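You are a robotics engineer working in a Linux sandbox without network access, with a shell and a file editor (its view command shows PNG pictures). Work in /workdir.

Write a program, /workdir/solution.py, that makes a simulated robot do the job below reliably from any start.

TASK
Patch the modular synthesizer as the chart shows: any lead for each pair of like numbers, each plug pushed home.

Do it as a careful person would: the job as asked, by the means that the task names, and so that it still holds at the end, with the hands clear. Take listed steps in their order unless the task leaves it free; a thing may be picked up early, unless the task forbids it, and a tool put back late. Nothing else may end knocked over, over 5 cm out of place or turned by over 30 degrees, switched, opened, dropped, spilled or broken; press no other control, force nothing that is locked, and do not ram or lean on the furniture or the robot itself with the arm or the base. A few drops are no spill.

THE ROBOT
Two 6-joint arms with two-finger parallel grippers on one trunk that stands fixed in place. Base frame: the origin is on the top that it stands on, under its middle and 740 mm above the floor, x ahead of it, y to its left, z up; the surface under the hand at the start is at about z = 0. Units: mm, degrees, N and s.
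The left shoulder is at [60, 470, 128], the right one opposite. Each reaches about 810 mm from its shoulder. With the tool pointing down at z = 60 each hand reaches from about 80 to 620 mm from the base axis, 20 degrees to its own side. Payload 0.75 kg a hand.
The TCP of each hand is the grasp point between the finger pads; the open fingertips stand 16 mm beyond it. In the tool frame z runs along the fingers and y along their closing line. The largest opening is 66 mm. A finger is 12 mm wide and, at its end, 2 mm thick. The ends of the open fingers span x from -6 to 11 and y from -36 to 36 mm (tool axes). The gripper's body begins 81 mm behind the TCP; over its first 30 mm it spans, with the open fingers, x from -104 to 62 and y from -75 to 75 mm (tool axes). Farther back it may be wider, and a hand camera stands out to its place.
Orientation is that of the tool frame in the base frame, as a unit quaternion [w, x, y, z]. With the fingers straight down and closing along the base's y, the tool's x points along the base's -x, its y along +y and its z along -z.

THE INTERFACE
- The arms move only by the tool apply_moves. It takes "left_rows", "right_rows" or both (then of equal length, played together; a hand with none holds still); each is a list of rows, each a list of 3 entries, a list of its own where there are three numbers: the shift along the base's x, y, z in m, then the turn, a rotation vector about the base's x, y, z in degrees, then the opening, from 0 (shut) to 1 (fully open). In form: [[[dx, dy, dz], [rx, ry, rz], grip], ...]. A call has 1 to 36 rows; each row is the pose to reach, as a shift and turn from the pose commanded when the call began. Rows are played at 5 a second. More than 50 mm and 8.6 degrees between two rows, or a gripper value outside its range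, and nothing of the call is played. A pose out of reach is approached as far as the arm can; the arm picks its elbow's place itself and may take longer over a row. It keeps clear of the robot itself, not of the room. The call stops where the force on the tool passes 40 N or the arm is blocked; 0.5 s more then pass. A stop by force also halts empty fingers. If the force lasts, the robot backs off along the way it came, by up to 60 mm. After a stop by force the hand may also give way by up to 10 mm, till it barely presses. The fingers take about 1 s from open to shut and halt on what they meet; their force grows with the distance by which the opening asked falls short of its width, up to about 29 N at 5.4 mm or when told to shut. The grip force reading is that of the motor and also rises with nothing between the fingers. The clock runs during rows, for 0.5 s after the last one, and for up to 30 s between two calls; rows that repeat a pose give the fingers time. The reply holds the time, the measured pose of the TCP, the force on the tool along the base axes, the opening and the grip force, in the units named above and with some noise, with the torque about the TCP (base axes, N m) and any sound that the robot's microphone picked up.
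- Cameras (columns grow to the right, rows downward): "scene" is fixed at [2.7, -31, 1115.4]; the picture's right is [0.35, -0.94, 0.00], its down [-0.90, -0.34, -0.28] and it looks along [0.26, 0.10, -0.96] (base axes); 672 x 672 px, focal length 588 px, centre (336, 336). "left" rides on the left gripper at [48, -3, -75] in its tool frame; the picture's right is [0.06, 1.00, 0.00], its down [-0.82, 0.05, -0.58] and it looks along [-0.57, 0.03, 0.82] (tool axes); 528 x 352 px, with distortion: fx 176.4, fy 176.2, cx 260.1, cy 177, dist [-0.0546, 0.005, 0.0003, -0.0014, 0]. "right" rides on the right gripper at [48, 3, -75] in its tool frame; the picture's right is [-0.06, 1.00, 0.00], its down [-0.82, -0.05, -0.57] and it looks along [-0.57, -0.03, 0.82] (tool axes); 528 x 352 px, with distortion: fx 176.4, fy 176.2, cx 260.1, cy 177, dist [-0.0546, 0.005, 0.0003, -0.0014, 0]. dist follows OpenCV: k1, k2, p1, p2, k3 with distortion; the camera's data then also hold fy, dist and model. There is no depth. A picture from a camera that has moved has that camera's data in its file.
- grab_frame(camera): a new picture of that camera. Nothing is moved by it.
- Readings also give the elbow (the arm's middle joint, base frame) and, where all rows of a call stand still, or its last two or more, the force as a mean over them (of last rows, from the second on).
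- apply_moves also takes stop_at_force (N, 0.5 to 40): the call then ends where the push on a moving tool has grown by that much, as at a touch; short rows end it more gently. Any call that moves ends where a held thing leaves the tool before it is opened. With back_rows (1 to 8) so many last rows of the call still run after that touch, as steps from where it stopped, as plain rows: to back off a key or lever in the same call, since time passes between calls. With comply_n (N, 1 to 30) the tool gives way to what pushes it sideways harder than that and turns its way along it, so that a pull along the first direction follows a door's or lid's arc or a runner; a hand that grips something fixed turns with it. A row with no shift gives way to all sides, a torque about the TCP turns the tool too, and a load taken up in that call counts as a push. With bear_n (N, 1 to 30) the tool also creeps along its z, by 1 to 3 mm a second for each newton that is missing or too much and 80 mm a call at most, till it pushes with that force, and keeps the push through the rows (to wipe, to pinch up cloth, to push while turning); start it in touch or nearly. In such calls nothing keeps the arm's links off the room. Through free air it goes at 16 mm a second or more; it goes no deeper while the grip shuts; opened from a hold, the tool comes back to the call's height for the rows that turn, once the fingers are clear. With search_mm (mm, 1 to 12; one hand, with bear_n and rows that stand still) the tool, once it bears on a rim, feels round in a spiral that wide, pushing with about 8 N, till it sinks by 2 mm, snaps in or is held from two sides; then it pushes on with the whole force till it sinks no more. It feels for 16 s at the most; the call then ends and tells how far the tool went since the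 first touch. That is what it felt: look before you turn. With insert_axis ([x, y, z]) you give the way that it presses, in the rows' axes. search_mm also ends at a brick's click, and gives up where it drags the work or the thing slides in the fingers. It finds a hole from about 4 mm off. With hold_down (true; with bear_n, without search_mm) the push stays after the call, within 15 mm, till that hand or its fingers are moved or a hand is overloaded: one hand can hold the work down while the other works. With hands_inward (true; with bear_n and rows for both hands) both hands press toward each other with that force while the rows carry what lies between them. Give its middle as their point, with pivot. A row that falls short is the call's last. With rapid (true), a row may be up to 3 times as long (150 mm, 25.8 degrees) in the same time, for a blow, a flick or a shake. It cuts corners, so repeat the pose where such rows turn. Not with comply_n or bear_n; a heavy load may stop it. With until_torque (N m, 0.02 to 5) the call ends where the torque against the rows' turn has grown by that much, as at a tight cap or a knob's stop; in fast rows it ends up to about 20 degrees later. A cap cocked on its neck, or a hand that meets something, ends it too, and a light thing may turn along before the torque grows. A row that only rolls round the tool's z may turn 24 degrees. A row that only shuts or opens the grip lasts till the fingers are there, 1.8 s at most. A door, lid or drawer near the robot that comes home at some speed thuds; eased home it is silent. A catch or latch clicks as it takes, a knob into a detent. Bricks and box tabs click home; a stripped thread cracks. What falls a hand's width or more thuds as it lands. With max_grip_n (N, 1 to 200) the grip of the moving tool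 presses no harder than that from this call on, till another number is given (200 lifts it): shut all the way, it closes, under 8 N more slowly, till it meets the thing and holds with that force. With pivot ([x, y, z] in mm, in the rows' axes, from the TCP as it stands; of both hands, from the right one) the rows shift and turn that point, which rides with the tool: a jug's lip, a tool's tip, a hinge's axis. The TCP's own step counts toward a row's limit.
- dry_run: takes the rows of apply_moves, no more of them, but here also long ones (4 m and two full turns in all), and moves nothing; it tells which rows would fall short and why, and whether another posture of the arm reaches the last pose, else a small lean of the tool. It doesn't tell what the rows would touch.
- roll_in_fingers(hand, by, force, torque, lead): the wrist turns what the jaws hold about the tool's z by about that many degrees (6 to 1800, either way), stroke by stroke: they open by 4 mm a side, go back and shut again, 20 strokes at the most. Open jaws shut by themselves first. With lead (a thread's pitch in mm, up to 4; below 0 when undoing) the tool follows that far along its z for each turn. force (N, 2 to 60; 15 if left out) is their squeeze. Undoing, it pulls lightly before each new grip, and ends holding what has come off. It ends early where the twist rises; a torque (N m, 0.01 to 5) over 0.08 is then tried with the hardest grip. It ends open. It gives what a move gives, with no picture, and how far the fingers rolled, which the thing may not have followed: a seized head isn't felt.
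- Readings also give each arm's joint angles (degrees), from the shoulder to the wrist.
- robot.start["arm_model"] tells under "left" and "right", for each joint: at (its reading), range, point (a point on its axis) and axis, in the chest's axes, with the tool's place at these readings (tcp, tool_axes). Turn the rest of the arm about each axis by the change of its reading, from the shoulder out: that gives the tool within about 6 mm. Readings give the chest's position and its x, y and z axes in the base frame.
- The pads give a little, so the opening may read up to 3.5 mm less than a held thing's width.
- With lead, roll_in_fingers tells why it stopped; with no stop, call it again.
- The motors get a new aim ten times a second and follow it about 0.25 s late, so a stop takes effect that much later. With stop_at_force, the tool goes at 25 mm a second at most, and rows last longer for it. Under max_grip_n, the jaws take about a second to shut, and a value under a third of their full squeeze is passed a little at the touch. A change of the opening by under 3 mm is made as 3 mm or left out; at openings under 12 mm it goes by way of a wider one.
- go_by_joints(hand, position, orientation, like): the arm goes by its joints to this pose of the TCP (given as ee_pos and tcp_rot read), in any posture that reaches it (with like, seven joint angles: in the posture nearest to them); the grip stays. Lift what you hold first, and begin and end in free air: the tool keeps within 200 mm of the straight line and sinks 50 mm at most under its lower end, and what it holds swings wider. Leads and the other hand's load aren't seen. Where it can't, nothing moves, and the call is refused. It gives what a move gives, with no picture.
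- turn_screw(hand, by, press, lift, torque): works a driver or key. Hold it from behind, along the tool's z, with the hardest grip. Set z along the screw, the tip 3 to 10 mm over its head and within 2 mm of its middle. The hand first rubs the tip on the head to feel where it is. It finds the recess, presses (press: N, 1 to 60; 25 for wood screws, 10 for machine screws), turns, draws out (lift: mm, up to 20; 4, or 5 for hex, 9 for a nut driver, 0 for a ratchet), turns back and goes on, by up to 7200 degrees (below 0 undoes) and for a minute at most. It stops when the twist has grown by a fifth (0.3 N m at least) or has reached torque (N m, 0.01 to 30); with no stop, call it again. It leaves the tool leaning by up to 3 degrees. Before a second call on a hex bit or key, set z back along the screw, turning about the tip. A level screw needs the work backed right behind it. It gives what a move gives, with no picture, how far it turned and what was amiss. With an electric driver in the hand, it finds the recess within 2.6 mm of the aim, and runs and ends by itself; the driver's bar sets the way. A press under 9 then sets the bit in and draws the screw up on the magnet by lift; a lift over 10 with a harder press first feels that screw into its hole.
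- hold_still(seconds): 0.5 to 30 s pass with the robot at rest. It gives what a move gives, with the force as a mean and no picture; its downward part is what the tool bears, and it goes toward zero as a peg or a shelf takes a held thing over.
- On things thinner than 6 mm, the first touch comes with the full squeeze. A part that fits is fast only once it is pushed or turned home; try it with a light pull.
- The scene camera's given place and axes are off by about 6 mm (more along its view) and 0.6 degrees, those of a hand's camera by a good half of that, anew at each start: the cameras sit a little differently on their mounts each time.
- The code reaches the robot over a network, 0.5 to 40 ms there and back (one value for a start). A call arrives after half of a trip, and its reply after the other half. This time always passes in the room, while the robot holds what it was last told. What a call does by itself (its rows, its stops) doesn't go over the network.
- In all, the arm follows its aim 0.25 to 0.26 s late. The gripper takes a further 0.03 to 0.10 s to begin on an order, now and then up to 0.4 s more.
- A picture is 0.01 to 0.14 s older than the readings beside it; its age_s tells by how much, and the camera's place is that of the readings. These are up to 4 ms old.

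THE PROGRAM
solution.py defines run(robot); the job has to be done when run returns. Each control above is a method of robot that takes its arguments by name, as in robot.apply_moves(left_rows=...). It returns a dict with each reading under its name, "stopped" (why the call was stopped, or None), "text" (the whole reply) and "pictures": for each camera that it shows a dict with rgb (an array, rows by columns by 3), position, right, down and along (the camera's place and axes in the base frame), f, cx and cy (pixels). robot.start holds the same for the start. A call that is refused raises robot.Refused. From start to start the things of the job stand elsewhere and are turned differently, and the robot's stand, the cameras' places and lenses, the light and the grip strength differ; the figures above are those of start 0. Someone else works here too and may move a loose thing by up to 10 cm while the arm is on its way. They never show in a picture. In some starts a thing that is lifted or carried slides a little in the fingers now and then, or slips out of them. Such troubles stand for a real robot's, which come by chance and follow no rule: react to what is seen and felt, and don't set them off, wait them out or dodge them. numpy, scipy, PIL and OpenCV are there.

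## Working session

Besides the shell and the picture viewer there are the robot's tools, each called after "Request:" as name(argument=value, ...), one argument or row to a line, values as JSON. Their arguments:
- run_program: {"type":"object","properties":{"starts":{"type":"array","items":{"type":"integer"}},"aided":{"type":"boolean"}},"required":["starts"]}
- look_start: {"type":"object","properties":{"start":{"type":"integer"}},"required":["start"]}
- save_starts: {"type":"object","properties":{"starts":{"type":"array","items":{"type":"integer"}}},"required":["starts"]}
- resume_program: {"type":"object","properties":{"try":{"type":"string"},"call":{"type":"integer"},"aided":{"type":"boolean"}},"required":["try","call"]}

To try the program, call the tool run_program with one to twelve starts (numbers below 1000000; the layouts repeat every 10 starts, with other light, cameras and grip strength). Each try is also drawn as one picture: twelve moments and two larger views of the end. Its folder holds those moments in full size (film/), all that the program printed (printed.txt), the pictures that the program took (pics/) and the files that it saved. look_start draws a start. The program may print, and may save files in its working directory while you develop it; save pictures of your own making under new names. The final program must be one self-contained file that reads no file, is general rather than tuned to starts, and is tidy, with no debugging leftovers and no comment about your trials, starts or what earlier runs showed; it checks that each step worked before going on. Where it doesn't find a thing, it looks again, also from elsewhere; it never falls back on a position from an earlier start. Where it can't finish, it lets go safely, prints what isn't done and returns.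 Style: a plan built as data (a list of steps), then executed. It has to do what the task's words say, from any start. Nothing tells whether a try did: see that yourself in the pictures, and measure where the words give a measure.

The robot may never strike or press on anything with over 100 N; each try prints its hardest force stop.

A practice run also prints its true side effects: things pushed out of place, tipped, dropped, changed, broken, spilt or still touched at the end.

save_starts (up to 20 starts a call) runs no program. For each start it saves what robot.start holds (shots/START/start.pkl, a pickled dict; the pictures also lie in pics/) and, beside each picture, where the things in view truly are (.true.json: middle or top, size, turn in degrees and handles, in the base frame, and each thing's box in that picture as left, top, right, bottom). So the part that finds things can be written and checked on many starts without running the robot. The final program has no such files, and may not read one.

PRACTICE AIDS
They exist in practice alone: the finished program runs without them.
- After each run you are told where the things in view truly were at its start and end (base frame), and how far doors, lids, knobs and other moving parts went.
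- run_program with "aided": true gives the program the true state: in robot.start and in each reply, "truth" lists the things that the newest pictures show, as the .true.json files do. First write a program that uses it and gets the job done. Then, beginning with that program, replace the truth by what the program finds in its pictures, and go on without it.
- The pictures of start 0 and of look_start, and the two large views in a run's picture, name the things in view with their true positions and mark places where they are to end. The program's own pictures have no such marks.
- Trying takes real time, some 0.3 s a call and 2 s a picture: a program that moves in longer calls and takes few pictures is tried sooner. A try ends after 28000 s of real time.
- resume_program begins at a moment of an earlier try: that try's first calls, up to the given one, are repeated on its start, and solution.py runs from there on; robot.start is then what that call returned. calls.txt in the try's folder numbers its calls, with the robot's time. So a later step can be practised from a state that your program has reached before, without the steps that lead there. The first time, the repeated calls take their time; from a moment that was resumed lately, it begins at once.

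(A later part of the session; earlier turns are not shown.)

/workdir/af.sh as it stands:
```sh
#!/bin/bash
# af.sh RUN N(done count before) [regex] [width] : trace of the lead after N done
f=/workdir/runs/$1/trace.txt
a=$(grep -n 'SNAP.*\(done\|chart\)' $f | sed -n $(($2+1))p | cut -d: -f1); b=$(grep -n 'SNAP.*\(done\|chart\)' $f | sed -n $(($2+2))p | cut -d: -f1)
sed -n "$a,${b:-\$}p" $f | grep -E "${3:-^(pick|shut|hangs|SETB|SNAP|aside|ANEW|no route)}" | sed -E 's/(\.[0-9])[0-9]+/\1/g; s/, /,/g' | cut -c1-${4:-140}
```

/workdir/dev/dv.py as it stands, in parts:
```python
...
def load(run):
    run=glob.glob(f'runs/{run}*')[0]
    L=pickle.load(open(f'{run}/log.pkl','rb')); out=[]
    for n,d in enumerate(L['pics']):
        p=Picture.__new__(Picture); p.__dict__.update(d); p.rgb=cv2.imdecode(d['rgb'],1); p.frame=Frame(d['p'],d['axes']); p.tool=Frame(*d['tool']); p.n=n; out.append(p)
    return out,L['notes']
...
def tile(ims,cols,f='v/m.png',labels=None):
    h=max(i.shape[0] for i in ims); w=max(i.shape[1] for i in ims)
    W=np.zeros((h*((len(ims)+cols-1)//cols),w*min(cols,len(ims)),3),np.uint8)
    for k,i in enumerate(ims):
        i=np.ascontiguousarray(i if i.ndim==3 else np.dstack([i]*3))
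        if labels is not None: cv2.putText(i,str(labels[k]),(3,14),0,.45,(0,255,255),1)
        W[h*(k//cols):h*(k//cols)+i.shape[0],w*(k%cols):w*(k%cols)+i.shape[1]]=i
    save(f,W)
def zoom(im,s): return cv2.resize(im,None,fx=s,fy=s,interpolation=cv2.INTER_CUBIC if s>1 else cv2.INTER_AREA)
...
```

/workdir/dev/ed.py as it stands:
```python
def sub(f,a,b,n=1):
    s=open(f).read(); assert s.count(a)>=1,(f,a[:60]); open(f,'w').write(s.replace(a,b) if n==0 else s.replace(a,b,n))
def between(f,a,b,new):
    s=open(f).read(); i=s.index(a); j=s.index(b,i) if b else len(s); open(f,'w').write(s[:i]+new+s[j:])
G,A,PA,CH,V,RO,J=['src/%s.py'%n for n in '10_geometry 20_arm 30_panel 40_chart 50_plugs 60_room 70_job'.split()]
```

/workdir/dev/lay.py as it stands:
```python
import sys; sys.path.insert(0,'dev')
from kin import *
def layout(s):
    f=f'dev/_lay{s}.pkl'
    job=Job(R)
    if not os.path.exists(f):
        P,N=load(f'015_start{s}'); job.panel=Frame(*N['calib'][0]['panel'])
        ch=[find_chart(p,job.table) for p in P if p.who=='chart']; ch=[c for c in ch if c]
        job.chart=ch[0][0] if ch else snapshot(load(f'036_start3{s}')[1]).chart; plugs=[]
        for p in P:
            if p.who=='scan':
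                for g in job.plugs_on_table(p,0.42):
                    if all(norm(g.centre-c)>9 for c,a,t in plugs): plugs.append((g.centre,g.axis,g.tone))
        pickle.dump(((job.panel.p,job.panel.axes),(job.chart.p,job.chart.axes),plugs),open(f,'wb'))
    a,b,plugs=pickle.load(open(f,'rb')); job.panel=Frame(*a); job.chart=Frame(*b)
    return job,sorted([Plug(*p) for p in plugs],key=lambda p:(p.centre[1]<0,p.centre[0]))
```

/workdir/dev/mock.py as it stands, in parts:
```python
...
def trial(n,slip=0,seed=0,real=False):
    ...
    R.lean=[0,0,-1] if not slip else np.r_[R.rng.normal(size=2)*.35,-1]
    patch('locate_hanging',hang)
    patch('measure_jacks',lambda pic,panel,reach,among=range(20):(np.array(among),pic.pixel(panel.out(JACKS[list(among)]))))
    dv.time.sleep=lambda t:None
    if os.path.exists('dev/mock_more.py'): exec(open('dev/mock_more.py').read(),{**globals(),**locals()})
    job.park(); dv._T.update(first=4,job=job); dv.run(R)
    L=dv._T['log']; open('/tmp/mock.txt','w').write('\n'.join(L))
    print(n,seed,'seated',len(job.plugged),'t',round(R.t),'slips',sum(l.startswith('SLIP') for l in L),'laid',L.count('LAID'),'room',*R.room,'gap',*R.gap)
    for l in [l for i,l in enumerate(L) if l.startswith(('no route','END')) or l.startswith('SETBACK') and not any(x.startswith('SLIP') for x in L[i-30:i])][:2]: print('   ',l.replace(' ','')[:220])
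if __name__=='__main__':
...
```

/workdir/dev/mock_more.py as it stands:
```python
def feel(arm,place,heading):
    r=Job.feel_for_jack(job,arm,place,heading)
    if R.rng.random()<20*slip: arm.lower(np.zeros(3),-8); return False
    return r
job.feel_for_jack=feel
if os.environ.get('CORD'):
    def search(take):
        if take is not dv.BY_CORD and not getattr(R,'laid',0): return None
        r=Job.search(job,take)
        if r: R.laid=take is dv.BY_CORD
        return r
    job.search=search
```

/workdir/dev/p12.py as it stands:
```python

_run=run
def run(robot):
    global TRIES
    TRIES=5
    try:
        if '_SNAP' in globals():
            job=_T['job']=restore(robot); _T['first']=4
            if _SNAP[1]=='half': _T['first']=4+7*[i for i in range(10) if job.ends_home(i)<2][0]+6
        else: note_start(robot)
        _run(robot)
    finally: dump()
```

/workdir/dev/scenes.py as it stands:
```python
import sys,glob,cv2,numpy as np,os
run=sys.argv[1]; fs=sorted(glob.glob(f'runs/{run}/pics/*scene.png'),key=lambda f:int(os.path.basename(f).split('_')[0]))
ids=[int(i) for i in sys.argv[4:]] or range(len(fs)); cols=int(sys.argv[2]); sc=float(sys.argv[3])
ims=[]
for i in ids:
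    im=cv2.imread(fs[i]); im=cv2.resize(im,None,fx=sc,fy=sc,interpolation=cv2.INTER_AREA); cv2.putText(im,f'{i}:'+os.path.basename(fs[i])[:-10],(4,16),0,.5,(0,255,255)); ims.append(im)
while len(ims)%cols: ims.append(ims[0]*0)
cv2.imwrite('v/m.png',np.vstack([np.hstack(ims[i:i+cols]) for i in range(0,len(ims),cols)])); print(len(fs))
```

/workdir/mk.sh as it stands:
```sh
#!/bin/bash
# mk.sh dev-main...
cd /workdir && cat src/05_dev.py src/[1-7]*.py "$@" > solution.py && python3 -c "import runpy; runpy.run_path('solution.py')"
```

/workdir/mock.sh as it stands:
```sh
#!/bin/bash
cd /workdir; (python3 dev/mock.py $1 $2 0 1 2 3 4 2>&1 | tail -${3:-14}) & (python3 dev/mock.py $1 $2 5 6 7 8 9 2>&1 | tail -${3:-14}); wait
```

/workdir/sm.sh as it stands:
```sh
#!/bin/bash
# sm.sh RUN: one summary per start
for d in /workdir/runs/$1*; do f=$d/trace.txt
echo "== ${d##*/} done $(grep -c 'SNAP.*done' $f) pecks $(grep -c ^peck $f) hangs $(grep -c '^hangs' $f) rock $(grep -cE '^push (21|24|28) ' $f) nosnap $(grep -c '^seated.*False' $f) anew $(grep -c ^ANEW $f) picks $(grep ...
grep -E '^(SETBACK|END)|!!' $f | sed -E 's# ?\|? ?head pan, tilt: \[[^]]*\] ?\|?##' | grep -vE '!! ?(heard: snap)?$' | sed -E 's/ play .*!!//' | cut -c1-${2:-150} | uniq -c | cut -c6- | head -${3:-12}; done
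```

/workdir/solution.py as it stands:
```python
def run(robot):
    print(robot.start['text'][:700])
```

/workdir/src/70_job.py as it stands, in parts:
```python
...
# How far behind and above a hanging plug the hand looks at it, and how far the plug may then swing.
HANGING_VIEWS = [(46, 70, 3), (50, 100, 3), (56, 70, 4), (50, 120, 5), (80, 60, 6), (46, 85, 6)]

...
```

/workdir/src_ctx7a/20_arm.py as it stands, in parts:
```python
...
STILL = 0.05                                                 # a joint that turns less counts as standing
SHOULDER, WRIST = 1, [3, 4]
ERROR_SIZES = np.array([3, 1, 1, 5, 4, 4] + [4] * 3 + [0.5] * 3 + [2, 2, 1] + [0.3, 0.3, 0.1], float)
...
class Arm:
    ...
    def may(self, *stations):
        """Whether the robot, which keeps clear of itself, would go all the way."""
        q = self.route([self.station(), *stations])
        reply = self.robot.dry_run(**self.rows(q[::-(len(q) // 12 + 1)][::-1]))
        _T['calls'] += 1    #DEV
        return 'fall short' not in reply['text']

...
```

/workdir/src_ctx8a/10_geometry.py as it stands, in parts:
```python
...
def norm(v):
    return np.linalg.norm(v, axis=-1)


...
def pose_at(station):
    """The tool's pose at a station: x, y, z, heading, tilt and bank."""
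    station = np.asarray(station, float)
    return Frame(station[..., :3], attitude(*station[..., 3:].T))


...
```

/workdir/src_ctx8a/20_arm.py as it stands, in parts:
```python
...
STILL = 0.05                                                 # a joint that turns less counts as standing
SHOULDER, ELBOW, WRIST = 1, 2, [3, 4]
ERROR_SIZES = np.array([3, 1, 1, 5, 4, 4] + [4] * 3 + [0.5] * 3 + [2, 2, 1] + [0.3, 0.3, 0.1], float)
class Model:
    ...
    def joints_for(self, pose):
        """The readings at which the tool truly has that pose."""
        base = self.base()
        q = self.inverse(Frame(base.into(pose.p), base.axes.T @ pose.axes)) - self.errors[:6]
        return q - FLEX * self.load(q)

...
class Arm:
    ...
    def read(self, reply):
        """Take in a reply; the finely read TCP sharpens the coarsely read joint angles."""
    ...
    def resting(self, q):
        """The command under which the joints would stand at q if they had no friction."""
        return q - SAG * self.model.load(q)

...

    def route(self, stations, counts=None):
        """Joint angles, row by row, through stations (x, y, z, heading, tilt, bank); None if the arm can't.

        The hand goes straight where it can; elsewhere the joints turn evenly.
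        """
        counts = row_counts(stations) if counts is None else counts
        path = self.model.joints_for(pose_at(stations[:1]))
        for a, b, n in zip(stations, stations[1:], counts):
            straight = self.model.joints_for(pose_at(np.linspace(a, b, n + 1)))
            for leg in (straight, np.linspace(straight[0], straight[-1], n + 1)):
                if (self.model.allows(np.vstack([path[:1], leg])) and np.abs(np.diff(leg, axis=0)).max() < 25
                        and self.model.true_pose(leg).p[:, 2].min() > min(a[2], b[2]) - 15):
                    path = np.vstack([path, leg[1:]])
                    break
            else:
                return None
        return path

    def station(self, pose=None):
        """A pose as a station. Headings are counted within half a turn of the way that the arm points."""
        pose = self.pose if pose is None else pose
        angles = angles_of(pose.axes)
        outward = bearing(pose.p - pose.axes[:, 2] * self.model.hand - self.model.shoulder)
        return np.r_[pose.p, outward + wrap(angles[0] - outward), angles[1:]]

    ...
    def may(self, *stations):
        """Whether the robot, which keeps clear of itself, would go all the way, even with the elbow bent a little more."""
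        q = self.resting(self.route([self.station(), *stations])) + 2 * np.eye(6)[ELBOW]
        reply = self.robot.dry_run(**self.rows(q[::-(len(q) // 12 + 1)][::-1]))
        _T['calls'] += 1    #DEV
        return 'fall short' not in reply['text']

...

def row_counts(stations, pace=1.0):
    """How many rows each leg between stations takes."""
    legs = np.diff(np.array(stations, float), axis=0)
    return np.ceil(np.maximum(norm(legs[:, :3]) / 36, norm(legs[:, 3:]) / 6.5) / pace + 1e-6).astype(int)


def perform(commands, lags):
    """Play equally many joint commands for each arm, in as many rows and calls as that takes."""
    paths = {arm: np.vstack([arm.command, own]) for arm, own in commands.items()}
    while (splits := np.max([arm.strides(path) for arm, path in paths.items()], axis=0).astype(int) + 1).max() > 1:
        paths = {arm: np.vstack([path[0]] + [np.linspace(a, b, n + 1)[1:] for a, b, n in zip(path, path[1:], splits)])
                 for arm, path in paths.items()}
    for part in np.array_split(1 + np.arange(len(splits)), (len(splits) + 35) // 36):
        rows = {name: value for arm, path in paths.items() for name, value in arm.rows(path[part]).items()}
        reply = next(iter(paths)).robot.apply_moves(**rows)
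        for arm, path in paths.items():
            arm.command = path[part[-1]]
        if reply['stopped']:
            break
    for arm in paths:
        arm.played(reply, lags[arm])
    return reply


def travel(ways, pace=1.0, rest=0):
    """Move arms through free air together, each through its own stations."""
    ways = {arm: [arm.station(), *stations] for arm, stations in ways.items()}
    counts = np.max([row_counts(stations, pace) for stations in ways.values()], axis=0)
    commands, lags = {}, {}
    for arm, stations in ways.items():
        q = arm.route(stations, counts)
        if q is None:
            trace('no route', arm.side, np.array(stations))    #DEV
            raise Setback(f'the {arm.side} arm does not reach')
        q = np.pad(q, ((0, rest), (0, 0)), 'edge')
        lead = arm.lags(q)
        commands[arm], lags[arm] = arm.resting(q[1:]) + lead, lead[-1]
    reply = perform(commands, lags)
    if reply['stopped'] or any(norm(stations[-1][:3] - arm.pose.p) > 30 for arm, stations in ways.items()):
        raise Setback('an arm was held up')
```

```bash
cd /workdir && python3 - <<'E'
exec(open('dev/ed.py').read())
sub(A,'''would go all the way, even with the elbow bent a little more."""
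        q = self.resting(self.route([self.station(), *stations])) + 2 * np.eye(6)[ELBOW]
''','''would go all the way."""
        q = self.resting(self.route([self.station(), *stations]))
''')
sub(A,"SHOULDER, ELBOW, WRIST = 1, 2, [3, 4]","SHOULDER, WRIST = 1, [3, 4]")
between(A,'def row_counts(stations','def perform','')
sub(A,'''    def route(self, stations, counts=None):''','''    def row_counts(self, stations, pace=1.0):
        """How many rows each leg between stations takes."""
        legs = np.diff(np.array(stations, float), axis=0)
        turns = np.fmin(np.abs(np.diff(self.model.joints_for(pose_at(stations)), axis=0)).max(1), 95)
        return np.ceil(np.max([norm(legs[:, :3]) / 36, norm(legs[:, 3:]) / 6.5, turns / 20], axis=0) / pace + 1e-6).astype(int)

    def route(self, stations, counts=None):''')
sub(A,"counts = row_counts(stations) if","counts = self.row_counts(stations) if")
sub(A,"np.max([row_counts(stations, pace) for stations in ways.values()], axis=0)","np.max([arm.row_counts(stations, pace) for arm, stations in ways.items()], axis=0)")
sub(J,"(80, 60, 6), (46, 85, 6)","(72, 55, 6), (46, 85, 6)")
sub('dev/mock.py',"for l in [l for i,l in enumerate(L) if l.startswith(('no route','END')) or","for l in [l for l in L if l.startswith('no route')][:2] or [l for i,l in enumerate(L) if not slip and")
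E
./mock.sh 0.0 0 | cut -c1-60 | grep -v 'seated 20'; for s in 400 500; do ./mock.sh 0.012 $s 30 | grep -vE 'Not done|seated 20' | cut -c1-170; done
```

```text
Giving up: no free lead is to be had.
Not done: the lead between jack 2 of row 2 and jack 10 of ro
6 6 seated 18 t 1797 slips 0 laid 0 room 31.0 take_lead/sear
    SETBACKtake_lead9nofreeleadistobehad
    SETBACKtake_lead9nofreeleadistobehad
Giving up: an arm was held up.
4 404 seated 12 t 1173 slips 11 laid 0 room 23.0 recover/grip/play gap 39.0 check_panel/travel
Giving up: no free lead is to be had.
6 406 seated 18 t 2049 slips 3 laid 0 room 24.0 recover/grip/play gap 42.0 check_panel/travel
Giving up: no free lead is to be had.
6 506 seated 18 t 2225 slips 4 laid 0 room 24.0 recover/grip/play gap 42.0 check_panel/travel
```

```bash
cd /workdir && ./mk.sh dev/p12.py && rm -rf src_ctx8a && cp -r src src_ctx8a
```

```text
(no output)
```

Request:
run_program(
  starts=[80,81,82,83,84,85,86,87,88,89],
)

```text
start 80: the program ran to its end; ended at 1468 s after 1118 calls; force stops 0; side effects: none; picture: runs/046_start80/film.png
truly, at the start (base frame, mm): red patch lead middle [206.0, 391.0, -5.0]; red plug middle [173.0, 282.0, -4.0], turned 168.0 degrees; red plug middle [206.0, 285.0, -4.0], turned 167.0 degrees; orange patch lead middle [245.0, 397.0, -7.0]; orange plug middle [247.0, 290.0, -4.0], turned 35.0 degrees; orange plug middle [277.0, 289.0, -4.0], turned -178.0 degrees; yellow patch lead middle [315.0, 416.0, -7.0]; yellow plug middle [311.0, 306.0, -4.0], turned 21.0 degrees; yellow plug middle [343.0, 310.0, -4.0], turned 36.0 degrees; green patch lead middle [374.0, 411.0, -7.0]; green plug middle [371.0, 301.0, -4.0], turned 160.0 degrees; green plug middle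 [404.0, 305.0, -4.0], turned 172.0 degrees; blue patch lead middle [512.0, 447.0, -7.0]; blue plug middle [474.0, 344.0, -4.0], turned 74.0 degrees; blue plug middle [507.0, 337.0, -4.0], turned 14.0 degrees; purple patch lead middle [209.0, -331.0, -7.0]
truly, at the end (base frame, mm): red patch lead middle [300.0, 79.0, 81.0]; red plug middle [235.0, 66.0, 52.0], turned -164.0 degrees; red plug middle [247.0, 36.0, 52.0], turned -117.0 degrees; orange patch lead middle [270.0, 151.0, 82.0]; orange plug middle [197.0, 155.0, 52.0], turned -160.0 degrees; orange plug middle [222.0, 96.0, 52.0], turned -125.0 degrees; yellow patch lead middle [263.0, 107.0, 90.0]; yellow plug middle [210.0, 125.0, 52.0], turned -165.0 degrees; yellow plug middle [185.0, 80.0, 52.0], turned -112.0 degrees; green patch lead middle [317.0, -25.0, 88.0]; green plug middle [222.0, -9.0, 52.0], turned -171.0 degrees; green plug middle [309.0, -111.0, 52.0], turned -84.0 degrees; blue patch lead middle [276.0, 34.0, 90.0]; blue plug middle [198.0, 50.0, 52.0], turned -168.0 degrees; blue plug middle [235.0, -38.0, 52.0], turned -94.0 degrees; purple patch lead middle [325.0, 20.0, 80.0]

start 81: the program ran to its end; ended at 1336 s after 1036 calls; force stops 0; side effects: none; picture: runs/046_start81/film.png
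truly, at the start (base frame, mm): red patch lead middle [284.0, 354.0, -5.0]; red plug middle [252.0, 249.0, -2.0], turned 145.0 degrees; red plug middle [285.0, 244.0, -2.0], turned 15.0 degrees; orange patch lead middle [352.0, 374.0, -5.0]; orange plug middle [327.0, 266.0, -2.0], turned 10.0 degrees; orange plug middle [360.0, 264.0, -2.0], turned 25.0 degrees; yellow patch lead middle [398.0, 331.0, -5.0]; yellow plug middle [390.0, 221.0, -2.0], turned 19.0 degrees; yellow plug middle [423.0, 223.0, -2.0], turned 34.0 degrees; green patch lead middle [485.0, 343.0, -5.0]; green plug middle [462.0, 235.0, -2.0], turned 155.0 degrees; green plug middle [495.0, 233.0, -2.0], turned 158.0 degrees; blue patch lead middle [601.0, 336.0, -5.0]; blue plug middle [573.0, 230.0, -2.0], turned 80.0 degrees; blue plug middle [605.0, 226.0, -2.0], turned 19.0 degrees; purple patch lead middle [261.0, -398.0, -3.0]
truly, at the end (base frame, mm): red patch lead middle [334.0, 8.0, 81.0]; red plug middle [275.0, 40.0, 54.0], turned 166.0 degrees; red plug middle [267.0, 9.0, 54.0], turned -153.0 degrees; orange patch lead middle [356.0, 86.0, 83.0]; orange plug middle [302.0, 132.0, 54.0], turned 164.0 degrees; orange plug middle [284.0, 71.0, 54.0], turned -149.0 degrees; yellow patch lead middle [324.0, 58.0, 89.0]; yellow plug middle [293.0, 102.0, 54.0], turned 164.0 degrees; yellow plug middle [246.0, 82.0, 54.0], turned -139.0 degrees; green patch lead middle [287.0, -13.0, 92.0]; green plug middle [237.0, 51.0, 54.0], turned 161.0 degrees; green plug middle [211.0, -41.0, 54.0], turned -151.0 degrees; blue patch lead middle [308.0, 66.0, 94.0]; blue plug middle [263.0, 143.0, 54.0], turned 160.0 degrees; blue plug middle [228.0, 20.0, 54.0], turned -149.0 degrees;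 purple patch lead middle [317.0, -52.0, 82.0]

start 82: the program ran to its end; ended at 1431 s after 1088 calls; force stops 0; side effects: none; picture: runs/046_start82/film.png
truly, at the start (base frame, mm): red patch lead middle [214.0, 218.0, 2.0]; red plug middle [186.0, 123.0, 4.0], turned 67.0 degrees; red plug middle [215.0, 107.0, 4.0], turned 116.0 degrees; orange patch lead middle [249.0, 351.0, 2.0]; orange plug middle [233.0, 242.0, 4.0], turned 6.0 degrees; orange plug middle [266.0, 242.0, 4.0], turned 38.0 degrees; yellow patch lead middle [328.0, 351.0, 2.0]; yellow plug middle [324.0, 241.0, 4.0], turned 21.0 degrees; yellow plug middle [357.0, 245.0, 4.0], turned 36.0 degrees; green patch lead middle [397.0, 396.0, 2.0]; green plug middle [400.0, 286.0, 4.0], turned 169.0 degrees; green plug middle [433.0, 292.0, 4.0], turned 172.0 degrees; blue patch lead middle [514.0, 391.0, 2.0]; blue plug middle [518.0, 282.0, 4.0], turned 96.0 degrees; blue plug middle [550.0, 288.0, 4.0], turned 36.0 degrees; purple patch lead middle [266.0, -293.0, 2.0]
truly, at the end (base frame, mm): red patch lead middle [373.0, 130.0, 71.0]; red plug middle [317.0, 156.0, 60.0], turned 127.0 degrees; red plug middle [322.0, 92.0, 60.0], turned -110.0 degrees; orange patch lead middle [387.0, 27.0, 90.0]; orange plug middle [327.0, 28.0, 60.0], turned -71.0 degrees; orange plug middle [325.0, 60.0, 60.0], turned 172.0 degrees; yellow patch lead middle [363.0, 89.0, 88.0]; yellow plug middle [319.0, 124.0, 60.0], turned -173.0 degrees; yellow plug middle [282.0, 88.0, 60.0], turned -142.0 degrees; green patch lead middle [375.0, -51.0, 97.0]; green plug middle [290.0, -7.0, 60.0], turned 177.0 degrees; green plug middle [340.0, -131.0, 60.0], turned -104.0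 degrees; blue patch lead middle [354.0, 16.0, 98.0]; blue plug middle [285.0, 57.0, 60.0], turned 175.0 degrees; blue plug middle [293.0, -39.0, 60.0], turned -120.0 degrees; purple patch lead middle [396.0, -15.0, 89.0]

start 83: the program ran to its end; ended at 1294 s after 1020 calls; force stops 0; side effects: none; picture: runs/046_start83/film.png
truly, at the start (base frame, mm): red patch lead middle [154.0, 302.0, -4.0]; red plug middle [82.0, 218.0, -2.0], turned 121.0 degrees; red plug middle [110.0, 200.0, -2.0], turned -9.0 degrees; orange patch lead middle [278.0, 376.0, -4.0]; orange plug middle [273.0, 266.0, -2.0], turned 21.0 degrees; orange plug middle [306.0, 269.0, -2.0], turned 35.0 degrees; yellow patch lead middle [373.0, 409.0, -4.0]; yellow plug middle [348.0, 301.0, -2.0], turned 11.0 degrees; yellow plug middle [381.0, 299.0, -2.0], turned 25.0 degrees; green patch lead middle [435.0, 364.0, -4.0]; green plug middle [422.0, 255.0, -2.0], turned 161.0 degrees; green plug middle [455.0, 256.0, -2.0], turned 163.0 degrees; blue patch lead middle [523.0, 398.0, -4.0]; blue plug middle [489.0, 293.0, -2.0], turned 77.0 degrees; blue plug middle [522.0, 288.0, -2.0], turned 17.0 degrees; purple patch lead middle [104.0, -288.0, -4.0]
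truly, at the end (base frame, mm): red patch lead middle [338.0, 45.0, 86.0]; red plug middle [280.0, 80.0, 54.0], turned 168.0 degrees; red plug middle [270.0, 50.0, 54.0], turned -172.0 degrees; orange patch lead middle [317.0, -13.0, 86.0]; orange plug middle [259.0, 19.0, 54.0], turned 162.0 degrees; orange plug middle [249.0, -11.0, 54.0], turned -142.0 degrees; yellow patch lead middle [281.0, -43.0, 93.0]; yellow plug middle [222.0, 33.0, 54.0], turned 149.0 degrees; yellow plug middle [217.0, -101.0, 54.0], turned -143.0 degrees; green patch lead middle [262.0, -50.0, 98.0]; green plug middle [200.0, -28.0, 54.0], turned 159.0 degrees; green plug middle [190.0, -58.0, 54.0], turned -127.0 degrees; blue patch lead middle [315.0, 108.0, 101.0]; blue plug middle [274.0, 184.0, 54.0], turned 166.0 degrees; blue plug middle [232.0, 63.0, 54.0], turned -130.0 degrees; purple patch lead middle [291.0, -86.0, 85.0]

start 84: the program ran to its end; ended at 1892 s after 1378 calls; force stops 0; side effects: none; picture: runs/046_start84/film.png
truly, at the start (base frame, mm): red patch lead middle [176.0, 303.0, 0.0]; red plug middle [108.0, 219.0, 1.0], turned 163.0 degrees; red plug middle [133.0, 208.0, -1.0], turned 165.0 degrees; orange patch lead middle [245.0, 349.0, -2.0]; orange plug middle [259.0, 249.0, 0.0], turned 3.0 degrees; orange plug middle [294.0, 243.0, -1.0], turned 31.0 degrees; yellow patch lead middle [369.0, 346.0, -2.0]; yellow plug middle [357.0, 238.0, -1.0], turned 2.0 degrees; yellow plug middle [383.0, 237.0, -1.0], turned 2.0 degrees; green patch lead middle [403.0, 391.0, -3.0]; green plug middle [416.0, 288.0, 0.0], turned -13.0 degrees; green plug middle [451.0, 286.0, -1.0], turned -167.0 degrees; blue patch lead middle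 [561.0, 351.0, -3.0]; blue plug middle [536.0, 244.0, -1.0], turned 81.0 degrees; blue plug middle [569.0, 241.0, -1.0], turned 21.0 degrees; purple patch lead middle [193.0, -331.0, -3.0]
truly, at the end (base frame, mm): red patch lead middle [240.0, 42.0, 68.0]; red plug middle [284.0, 51.0, 55.0], turned -20.0 degrees; red plug middle [278.0, 19.0, 55.0], turned 24.0 degrees; orange patch lead middle [317.0, 54.0, 93.0]; orange plug middle [296.0, 114.0, 55.0], turned -17.0 degrees; orange plug middle [251.0, 89.0, 55.0], turned 97.0 degrees; yellow patch lead middle [354.0, 97.0, 72.0]; yellow plug middle [291.0, 82.0, 55.0], turned 81.0 degrees; yellow plug middle [302.0, 145.0, 55.0], turned 168.0 degrees; green patch lead middle [375.0, 34.0, 39.0]; green plug middle [299.0, -4.0, 49.0], turned 97.0 degrees; green plug middle [253.0, 6.0, 49.0], turned 102.0 degrees; blue patch lead middle [314.0, 80.0, 98.0]; blue plug middle [263.0, 152.0, 55.0], turned 172.0 degrees; blue plug middle [239.0, 27.0, 55.0], turned -142.0 degrees; purple patch lead middle [334.0, -40.0, 86.0]
Giving up: no free lead is to be had.
Not done: the lead between jack 2 of row 2 and jack 10 of row 2

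start 85: the program ran to its end; ended at 1685 s after 1237 calls; force stops 0; side effects: none; picture: runs/046_start85/film.png
truly, at the start (base frame, mm): red patch lead middle [275.0, 324.0, 2.0]; red plug middle [205.0, 239.0, 4.0], turned -32.0 degrees; red plug middle [234.0, 222.0, 4.0], turned -32.0 degrees; orange patch lead middle [295.0, 316.0, 6.0]; orange plug middle [301.0, 205.0, 4.0], turned 3.0 degrees; orange plug middle [337.0, 223.0, 4.0], turned 30.0 degrees; yellow patch lead middle [438.0, 326.0, 3.0]; yellow plug middle [369.0, 236.0, 4.0], turned 149.0 degrees; yellow plug middle [402.0, 225.0, 4.0], turned 148.0 degrees; green patch lead middle [473.0, 342.0, 7.0]; green plug middle [441.0, 237.0, 4.0], turned 178.0 degrees; green plug middle [476.0, 233.0, 4.0], turned 176.0 degrees; blue patch lead middle [506.0, 346.0, 3.0]; blue plug middle [506.0, 239.0, 4.0], turned 14.0 degrees; blue plug middle [547.0, 240.0, 4.0], turned 13.0 degrees; purple patch lead middle [189.0, -370.0, 2.0]
truly, at the end (base frame, mm): red patch lead middle [319.0, 38.0, 88.0]; red plug middle [255.0, 30.0, 60.0], turned -161.0 degrees; red plug middle [262.0, -1.0, 60.0], turned -106.0 degrees; orange patch lead middle [284.0, 45.0, 110.0]; orange plug middle [243.0, 93.0, 60.0], turned 2.0 degrees; orange plug middle [210.0, 54.0, 60.0], turned 117.0 degrees; yellow patch lead middle [306.0, 110.0, 87.0]; yellow plug middle [236.0, 124.0, 60.0], turned -178.0 degrees; yellow plug middle [249.0, 62.0, 60.0], turned -97.0 degrees; green patch lead middle [313.0, -68.0, 97.0]; green plug middle [293.0, -158.0, 60.0], turned 63.0 degrees; green plug middle [229.0, -40.0, 60.0], turned 32.0 degrees; blue patch lead middle [233.0, -38.0,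 124.0]; blue plug middle [204.0, 85.0, 60.0], turned 16.0 degrees; blue plug middle [254.0, -166.0, 60.0], turned 98.0 degrees; purple patch lead middle [334.0, -42.0, 82.0]

start 86: the program ran to its end; ended at 1318 s after 1012 calls; force stops 0; side effects: none; picture: runs/046_start86/film.png
truly, at the start (base frame, mm): red patch lead middle [136.0, 235.0, -6.0]; red plug middle [103.0, 130.0, -4.0], turned 144.0 degrees; red plug middle [136.0, 125.0, -4.0], turned 14.0 degrees; orange patch lead middle [284.0, 380.0, -6.0]; orange plug middle [247.0, 276.0, -4.0], turned 4.0 degrees; orange plug middle [279.0, 270.0, -4.0], turned 18.0 degrees; yellow patch lead middle [340.0, 403.0, -6.0]; yellow plug middle [322.0, 294.0, -4.0], turned 14.0 degrees; yellow plug middle [355.0, 294.0, -4.0], turned 29.0 degrees; green patch lead middle [399.0, 391.0, -6.0]; green plug middle [389.0, 281.0, -4.0], turned 161.0 degrees; green plug middle [422.0, 283.0, -4.0], turned 165.0 degrees; blue patch lead middle [466.0, 437.0, -6.0]; blue plug middle [470.0, 327.0, -4.0], turned 97.0 degrees; blue plug middle [503.0, 333.0, -4.0], turned 36.0 degrees; purple patch lead middle [187.0, -247.0, -6.0]
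truly, at the end (base frame, mm): red patch lead middle [372.0, 73.0, 82.0]; red plug middle [307.0, 92.0, 52.0], turned 176.0 degrees; red plug middle [306.0, 59.0, 52.0], turned -149.0 degrees; orange patch lead middle [357.0, -19.0, 75.0]; orange plug middle [303.0, -5.0, 52.0], turned -86.0 degrees; orange plug middle [305.0, 28.0, 52.0], turned 165.0 degrees; yellow patch lead middle [375.0, 159.0, 83.0]; yellow plug middle [311.0, 187.0, 52.0], turned -179.0 degrees; yellow plug middle [309.0, 123.0, 52.0], turned -133.0 degrees; green patch lead middle [351.0, 120.0, 91.0]; green plug middle [310.0, 156.0, 52.0], turned 170.0 degrees; green plug middle [269.0, 125.0, 52.0], turned -118.0 degrees; blue patch lead middle [331.0, 47.0, 92.0]; blue plug middle [267.0, 93.0, 52.0], turned 179.0 degrees; blue plug middle [263.0, -3.0, 52.0], turned -119.0 degrees; purple patch lead middle [367.0, -55.0, 83.0]

start 87: the program ran to its end; ended at 1521 s after 1173 calls; force stops 0; side effects: none; picture: runs/046_start87/film.png
truly, at the start (base frame, mm): red patch lead middle [218.0, 350.0, 2.0]; red plug middle [154.0, 256.0, 3.0], turned 150.0 degrees; red plug middle [187.0, 248.0, 3.0], turned 150.0 degrees; orange patch lead middle [261.0, 328.0, 2.0]; orange plug middle [260.0, 216.0, 3.0], turned -178.0 degrees; orange plug middle [290.0, 225.0, 3.0], turned -172.0 degrees; yellow patch lead middle [364.0, 360.0, 2.0]; yellow plug middle [357.0, 249.0, 3.0], turned -176.0 degrees; yellow plug middle [386.0, 255.0, 3.0], turned -176.0 degrees; green patch lead middle [409.0, 360.0, 3.0]; green plug middle [424.0, 254.0, 3.0], turned -167.0 degrees; green plug middle [455.0, 258.0, 3.0], turned -162.0 degrees; blue patch lead middle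 [568.0, 382.0, 1.0]; blue plug middle [500.0, 295.0, 3.0], turned 56.0 degrees; blue plug middle [529.0, 279.0, 3.0], turned -4.0 degrees; purple patch lead middle [218.0, -327.0, 1.0]
truly, at the end (base frame, mm): red patch lead middle [392.0, 21.0, 87.0]; red plug middle [326.0, 22.0, 59.0], turned -174.0 degrees; red plug middle [332.0, -9.0, 59.0], turned -124.0 degrees; orange patch lead middle [338.0, -38.0, 109.0]; orange plug middle [275.0, 78.0, 59.0], turned 177.0 degrees; orange plug middle [322.0, -173.0, 59.0], turned -105.0 degrees; yellow patch lead middle [374.0, 105.0, 84.0]; yellow plug middle [308.0, 117.0, 59.0], turned 176.0 degrees; yellow plug middle [320.0, 54.0, 59.0], turned -77.0 degrees; green patch lead middle [386.0, -86.0, 98.0]; green plug middle [362.0, -166.0, 59.0], turned 63.0 degrees; green plug middle [299.0, -48.0, 59.0], turned -2.0 degrees; blue patch lead middle [360.0, -19.0, 97.0]; blue plug middle [287.0, 15.0, 59.0], turned -169.0 degrees; blue plug middle [305.0, -79.0, 59.0], turned -136.0 degrees; purple patch lead middle [405.0, -44.0, 89.0]

start 88: the program ran to its end; ended at 1604 s after 1214 calls; force stops 0; side effects: none; picture: runs/046_start88/film.png
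truly, at the start (base frame, mm): red patch lead middle [213.0, 331.0, -3.0]; red plug middle [138.0, 251.0, -1.0], turned 118.0 degrees; red plug middle [165.0, 232.0, -1.0], turned -12.0 degrees; orange patch lead middle [362.0, 405.0, -3.0]; orange plug middle [317.0, 304.0, -1.0], turned -1.0 degrees; orange plug middle [349.0, 296.0, -1.0], turned 14.0 degrees; yellow patch lead middle [416.0, 390.0, -3.0]; yellow plug middle [389.0, 284.0, -1.0], turned 9.0 degrees; yellow plug middle [422.0, 281.0, -1.0], turned 24.0 degrees; green patch lead middle [497.0, 271.0, -3.0]; green plug middle [414.0, 198.0, -1.0], turned 119.0 degrees; green plug middle [439.0, 177.0, -1.0], turned 122.0 degrees; blue patch lead middle [603.0, 383.0, -3.0]; blue plug middle [585.0, 274.0, -1.0], turned 85.0 degrees; blue plug middle [618.0, 274.0, -1.0], turned 25.0 degrees; purple patch lead middle [100.0, -256.0, -3.0]
truly, at the end (base frame, mm): red patch lead middle [333.0, 64.0, 84.0]; red plug middle [271.0, 89.0, 55.0], turned 171.0 degrees; red plug middle [266.0, 58.0, 55.0], turned -154.0 degrees; orange patch lead middle [345.0, 148.0, 86.0]; orange plug middle [285.0, 184.0, 55.0], turned 173.0 degrees; orange plug middle [275.0, 121.0, 55.0], turned -136.0 degrees; yellow patch lead middle [318.0, 117.0, 92.0]; yellow plug middle [280.0, 153.0, 55.0], turned 172.0 degrees; yellow plug middle [236.0, 127.0, 55.0], turned -125.0 degrees; green patch lead middle [295.0, -32.0, 95.0]; green plug middle [222.0, 32.0, 55.0], turned 173.0 degrees; green plug middle [243.0, -101.0, 55.0], turned -139.0 degrees; blue patch lead middle [299.0, 121.0, 98.0]; blue plug middle [245.0, 190.0, 55.0], turned 175.0 degrees; blue plug middle [226.0, 63.0, 55.0], turned -134.0 degrees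; purple patch lead middle [324.0, 3.0, 85.0]

start 89: the program ran to its end; ended at 2073 s after 1532 calls; force stops 0; side effects: none; picture: runs/046_start89/film.png
truly, at the start (base frame, mm): red patch lead middle [183.0, 334.0, -5.0]; red plug middle [125.0, 241.0, -2.0], turned 130.0 degrees; red plug middle [155.0, 227.0, -2.0], turned 0.0 degrees; orange patch lead middle [252.0, 367.0, -5.0]; orange plug middle [208.0, 266.0, -2.0], turned 0.0 degrees; orange plug middle [240.0, 257.0, -2.0], turned 16.0 degrees; yellow patch lead middle [406.0, 332.0, -5.0]; yellow plug middle [370.0, 228.0, -2.0], turned 4.0 degrees; yellow plug middle [402.0, 222.0, -2.0], turned 20.0 degrees; green patch lead middle [464.0, 347.0, -5.0]; green plug middle [438.0, 240.0, -2.0], turned 153.0 degrees; green plug middle [471.0, 237.0, -2.0], turned 156.0 degrees; blue patch lead middle [543.0, 391.0, -5.0]; blue plug middle [519.0, 283.0, -2.0], turned 82.0 degrees; blue plug middle [552.0, 281.0, -2.0], turned 22.0 degrees; purple patch lead middle [85.0, -233.0, -5.0]
truly, at the end (base frame, mm): red patch lead middle [393.0, 20.0, 83.0]; red plug middle [331.0, 47.0, 54.0], turned 170.0 degrees; red plug middle [326.0, 15.0, 54.0], turned -159.0 degrees; orange patch lead middle [382.0, -48.0, 82.0]; orange plug middle [321.0, -16.0, 54.0], turned 163.0 degrees; orange plug middle [316.0, -48.0, 54.0], turned -149.0 degrees; yellow patch lead middle [376.0, 67.0, 91.0]; yellow plug middle [340.0, 110.0, 54.0], turned 162.0 degrees; yellow plug middle [296.0, 85.0, 54.0], turned -142.0 degrees; green patch lead middle [335.0, -102.0, 94.0]; green plug middle [272.0, -74.0, 54.0], turned 172.0 degrees; green plug middle [267.0, -105.0, 54.0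], turned -143.0 degrees; blue patch lead middle [349.0, -2.0, 92.0]; blue plug middle [291.0, 53.0, 54.0], turned 169.0 degrees; blue plug middle [277.0, -42.0, 54.0], turned -139.0 degrees; purple patch lead middle [246.0, -94.0, 73.0]
Giving up: no plug is seen hanging still.
Not done: the lead between jack 2 of row 2 and jack 10 of row 2
```

```bash
cd /workdir && ./sm.sh 046 100 8; python3 dev/scenes.py 046_start84 4 0.5 0 1 2 3 4 5 6 7
```

```text
== 046_start80 done 10 pecks 26 hangs 10 rock 30 nosnap 1 anew 0 picks 10 noway 0
 1   #558 right hand out of reach, approached as far as the arm can: row 5 (row 5: the arm would meet t
== 046_start81 done 10 pecks 24 hangs 11 rock 25 nosnap 0 anew 0 picks 10 noway 0
== 046_start82 done 10 pecks 20 hangs 12 rock 26 nosnap 0 anew 1 picks 10 noway 0
== 046_start83 done 10 pecks 25 hangs 10 rock 25 nosnap 0 anew 0 picks 10 noway 0
 1   #248 right hand out of reach, approached as far as the arm can: row 17 (row 17: the arm would meet
 1   #251 right hand out of reach, approached as far as the arm can: row 1 (row 1: the arm would meet t
 1   #830 right hand out of reach, approached as far as the arm can: row 5 (row 5: the arm would meet t
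 1   #833 right hand out of reach, approached as far as the arm can: row 1 (row 1: the arm would meet t
== 046_start84 done 9 pecks 24 hangs 10 rock 25 nosnap 0 anew 0 picks 13 noway 0
 1   #173 right hand out of reach, approached as far as the arm can: row 1 (row 1: the arm would meet t
 5 SETBACK take_lead 9 no free lead is to be had
== 046_start85 done 10 pecks 21 hangs 11 rock 29 nosnap 0 anew 0 picks 12 noway 0
== 046_start86 done 10 pecks 20 hangs 10 rock 30 nosnap 0 anew 0 picks 10 noway 0
== 046_start87 done 10 pecks 26 hangs 11 rock 24 nosnap 0 anew 1 picks 12 noway 0
== 046_start88 done 10 pecks 27 hangs 15 rock 27 nosnap 0 anew 0 picks 11 noway 0
== 046_start89 done 9 pecks 19 hangs 15 rock 20 nosnap 0 anew 2 picks 14 noway 0
 1 SETBACK check_holds 9 no plug is seen hanging still
 4 SETBACK take_other_end 9 no plug is seen hanging still
15
```

View /workdir/v/m.png

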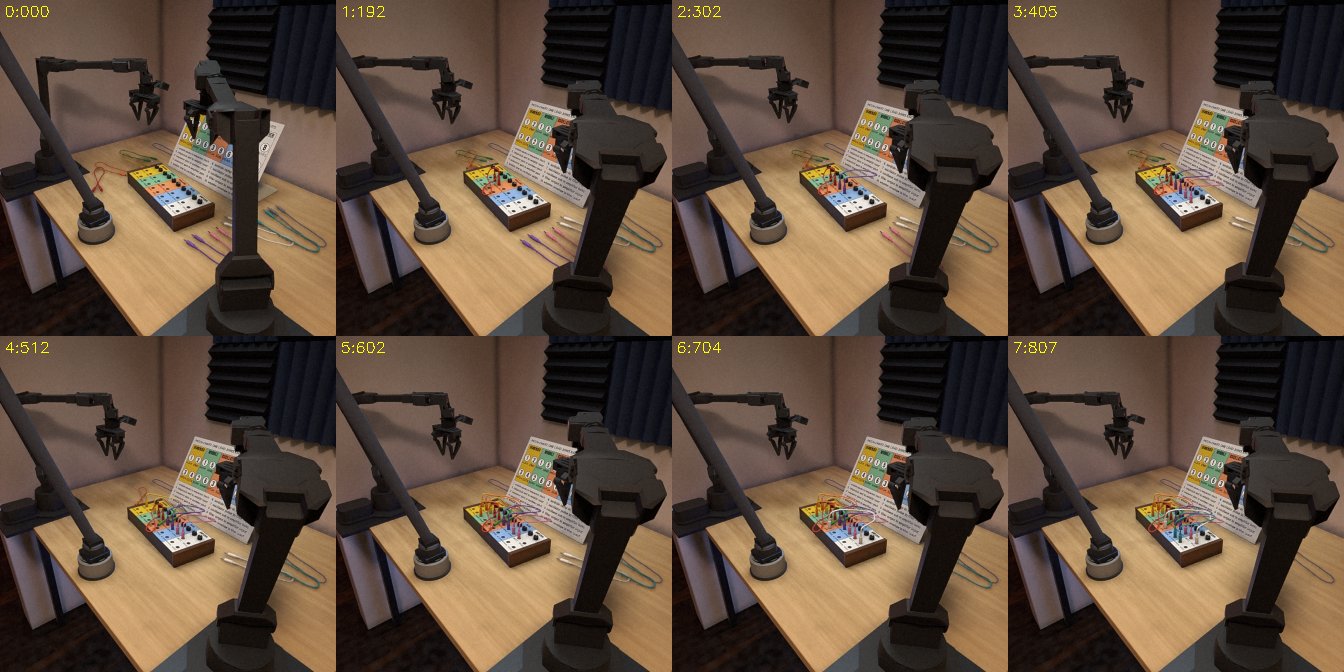

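```bash
cd /workdir && ./af.sh 046_start84 3 '^(plugs|pick|shut|hang)| pic ' 80 | head -24 | tr '\n' ';'; python3 - <<'E'
import sys; sys.path.insert(0,'/workdir/dev')
from dv import *
P,N=load('046_start84'); S=[p for p in P if 405<p.call<512]
W=[p for p in S if p.who=='watch']; H=[p for p in S if p.who=='show_hold']
sel=[p for p in S if p.who in('search','pick')][-2:]+[W[0],W[-1],H[0],H[3]]
tile([zoom(p.rgb[::-1,::-1],.85) for p in sel],3,labels=[f'{p.n} {p.who}' for p in sel])
E
```

```text
  #366 pic 83 right search;plugs;  #368 pic 84 left search;plugs [387.5,240.1,0.7] [365.4,240.1,0.6] [418.7,291.1,0.6];  #371 pic 85 left pick;pick 0.6 [384.8,240.5,-0.9] [387.5,240.1,-0.9] [92.1,-38.0,0.0];shut 9.0;  #387 pic 86 right watch;  #388 pic 87 right watch;  #389 pic 88 right watch;  #391 pic 89 right watch;  #392 pic 90 right watch;  #393 pic 91 right watch;hanging 0.2 0.7 0.6;hangs [-29.2,50.8,18.5] [0.0,0.5] 0.9 0.4 ;  #398 pic 92 right watch;  #399 pic 93 right watch;  #400 pic 94 right watch;  #402 pic 95 right watch;  #403 pic 96 right watch;  #404 pic 97 right watch;hanging 0.7 0.7 0.7;hangs [-10.7,17.0,2.5] [1.2,1.0] 2.3 0.6 ;shut 9.3;
```

View /workdir/v/m.png

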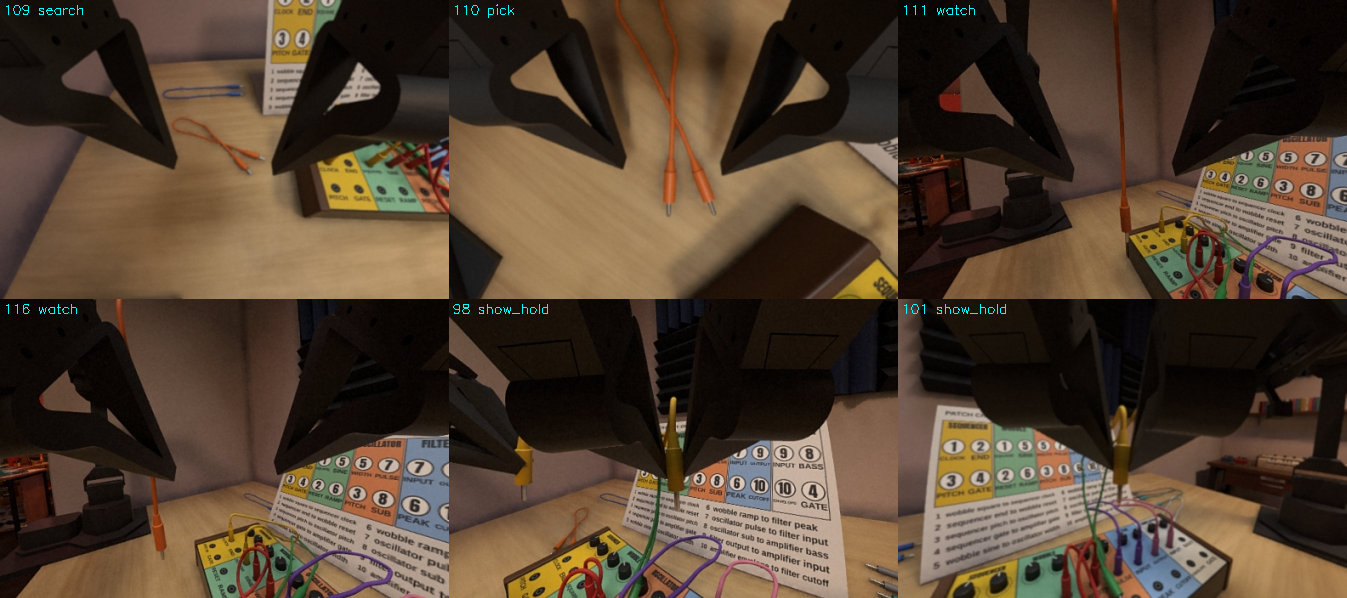

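```bash
cd /workdir && python3 dev/dv.py 046_start84 f 3 0.85 84 85 86 95 102 105
```

```text
(no output)
```

View /workdir/v/m.png

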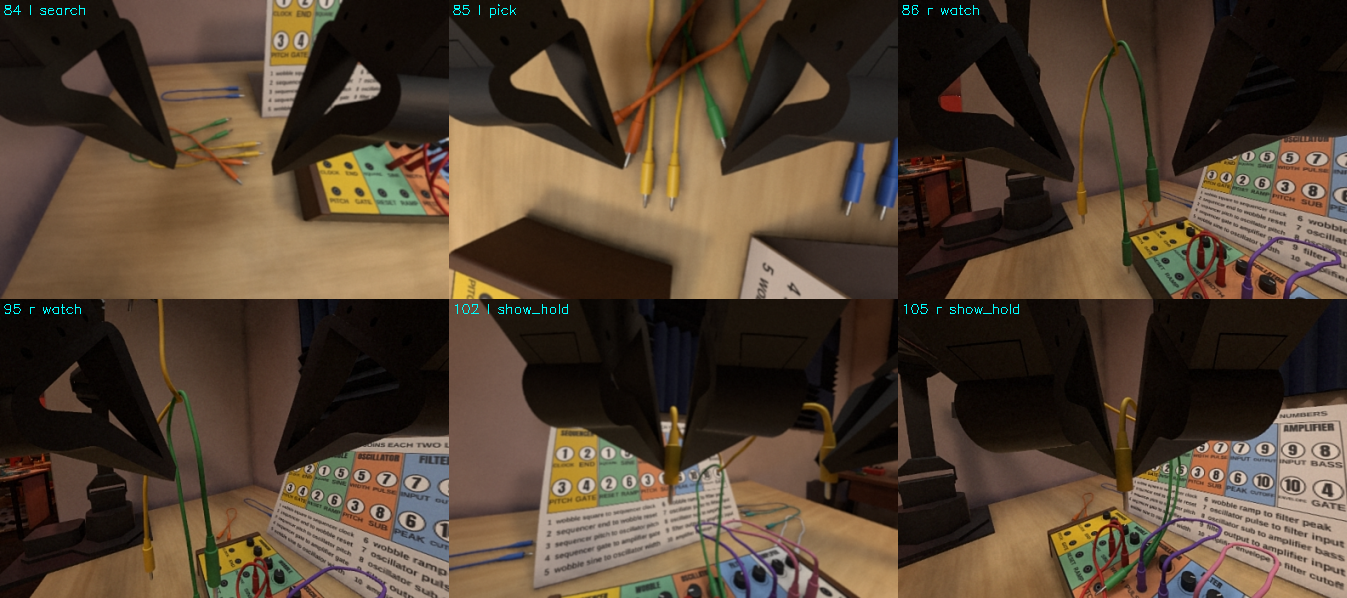

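```bash
cd /workdir && ./af.sh 046_start89 9 '^(pick|shut|hang|aside|ANEW)' 90 | head -34 | tr '\n' ';'; python3 - <<'E'
import sys; sys.path.insert(0,'/workdir/dev')
from dv import *
P,N=load('046_start89'); last=[x[0] for x in N['snap'] if x[1]=='done'][-1]; S=[p for p in P if last<p.call]
W=[p for p in S if p.who=='watch']; H=[p for p in S if p.who=='show_hold']; print(len(W),len(H))
W2=[p for p in W if p.n>H[-1].n]
sel=[W[0],H[2],H[6],W2[0],W2[3],W2[18]]
tile([zoom(p.rgb[::-1,::-1],.85) for p in sel],3,labels=[f'{p.n} {p.who}' for p in sel])
E
```

```text
pick 0.9 [202.4,-55.9,-5.8] [200.4,-51.9,-5.8] [60.0,0.0,-10.0];shut 0.7;pick 0.9 [220.4,-111.9,-5.8] [212.4,-83.9,-5.8] [150.0,-15.0,-10.0];shut 0.0;pick 0.9 [232.4,-65.9,-5.8] [218.4,-39.9,-5.8] [10.0,0.0,0.0];pick 0.9 [414.9,-295.0,-5.8] [418.9,-293.0,-5.8] [110.0,0.0,0.0];shut 2.6;pick 0.5 [527.0,-327.1,-2.8] [528.2,-325.2,-2.8] [173.8,-38.0,0.0];shut 9.2;hanging 0.1 0.7 0.4;hangs [-0.9,6.7,51.6] [1.5,1.3] 0.8 0.4 ;hanging 0.4 0.5 0.6;hangs [-1.3,0.6,13.2] [-0.7,1.4] 0.6 0.4 ;shut 9.6;aside right [0.5,0.6,0.6] [3.7,-4.5] [61.9,59.6,61.1] [-5.7,-4.3,-5.4];aside left [0.6,0.6,0.5] [2.4,-0.0] [53.6,53.7,52.8] [-0.2,-0.8,0.7];ANEW right;hanging 0.0 0.0 0.0;hanging 0.0 0.0 0.0;hanging 0.0 0.0 0.1;hanging 0.0 0.0 0.0;hanging 0.0 0.2 0.0;hanging 0.0 0.0 0.0;hanging 0.0 0.0 0.3;hanging 0.0 0.3 0.1;hanging 0.0 0.0 0.3;hanging 0.0 0.0 0.0;hanging 0.0 0.0 0.0;hanging 0.0 0.0 0.2;hanging 0.0 0.0 0.0;hanging 0.0 0.0 0.0;hanging 0.0 0.0 0.0;hanging 0.0 0.0 0.0;hanging 0.0 0.1 0.0;192 8
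```

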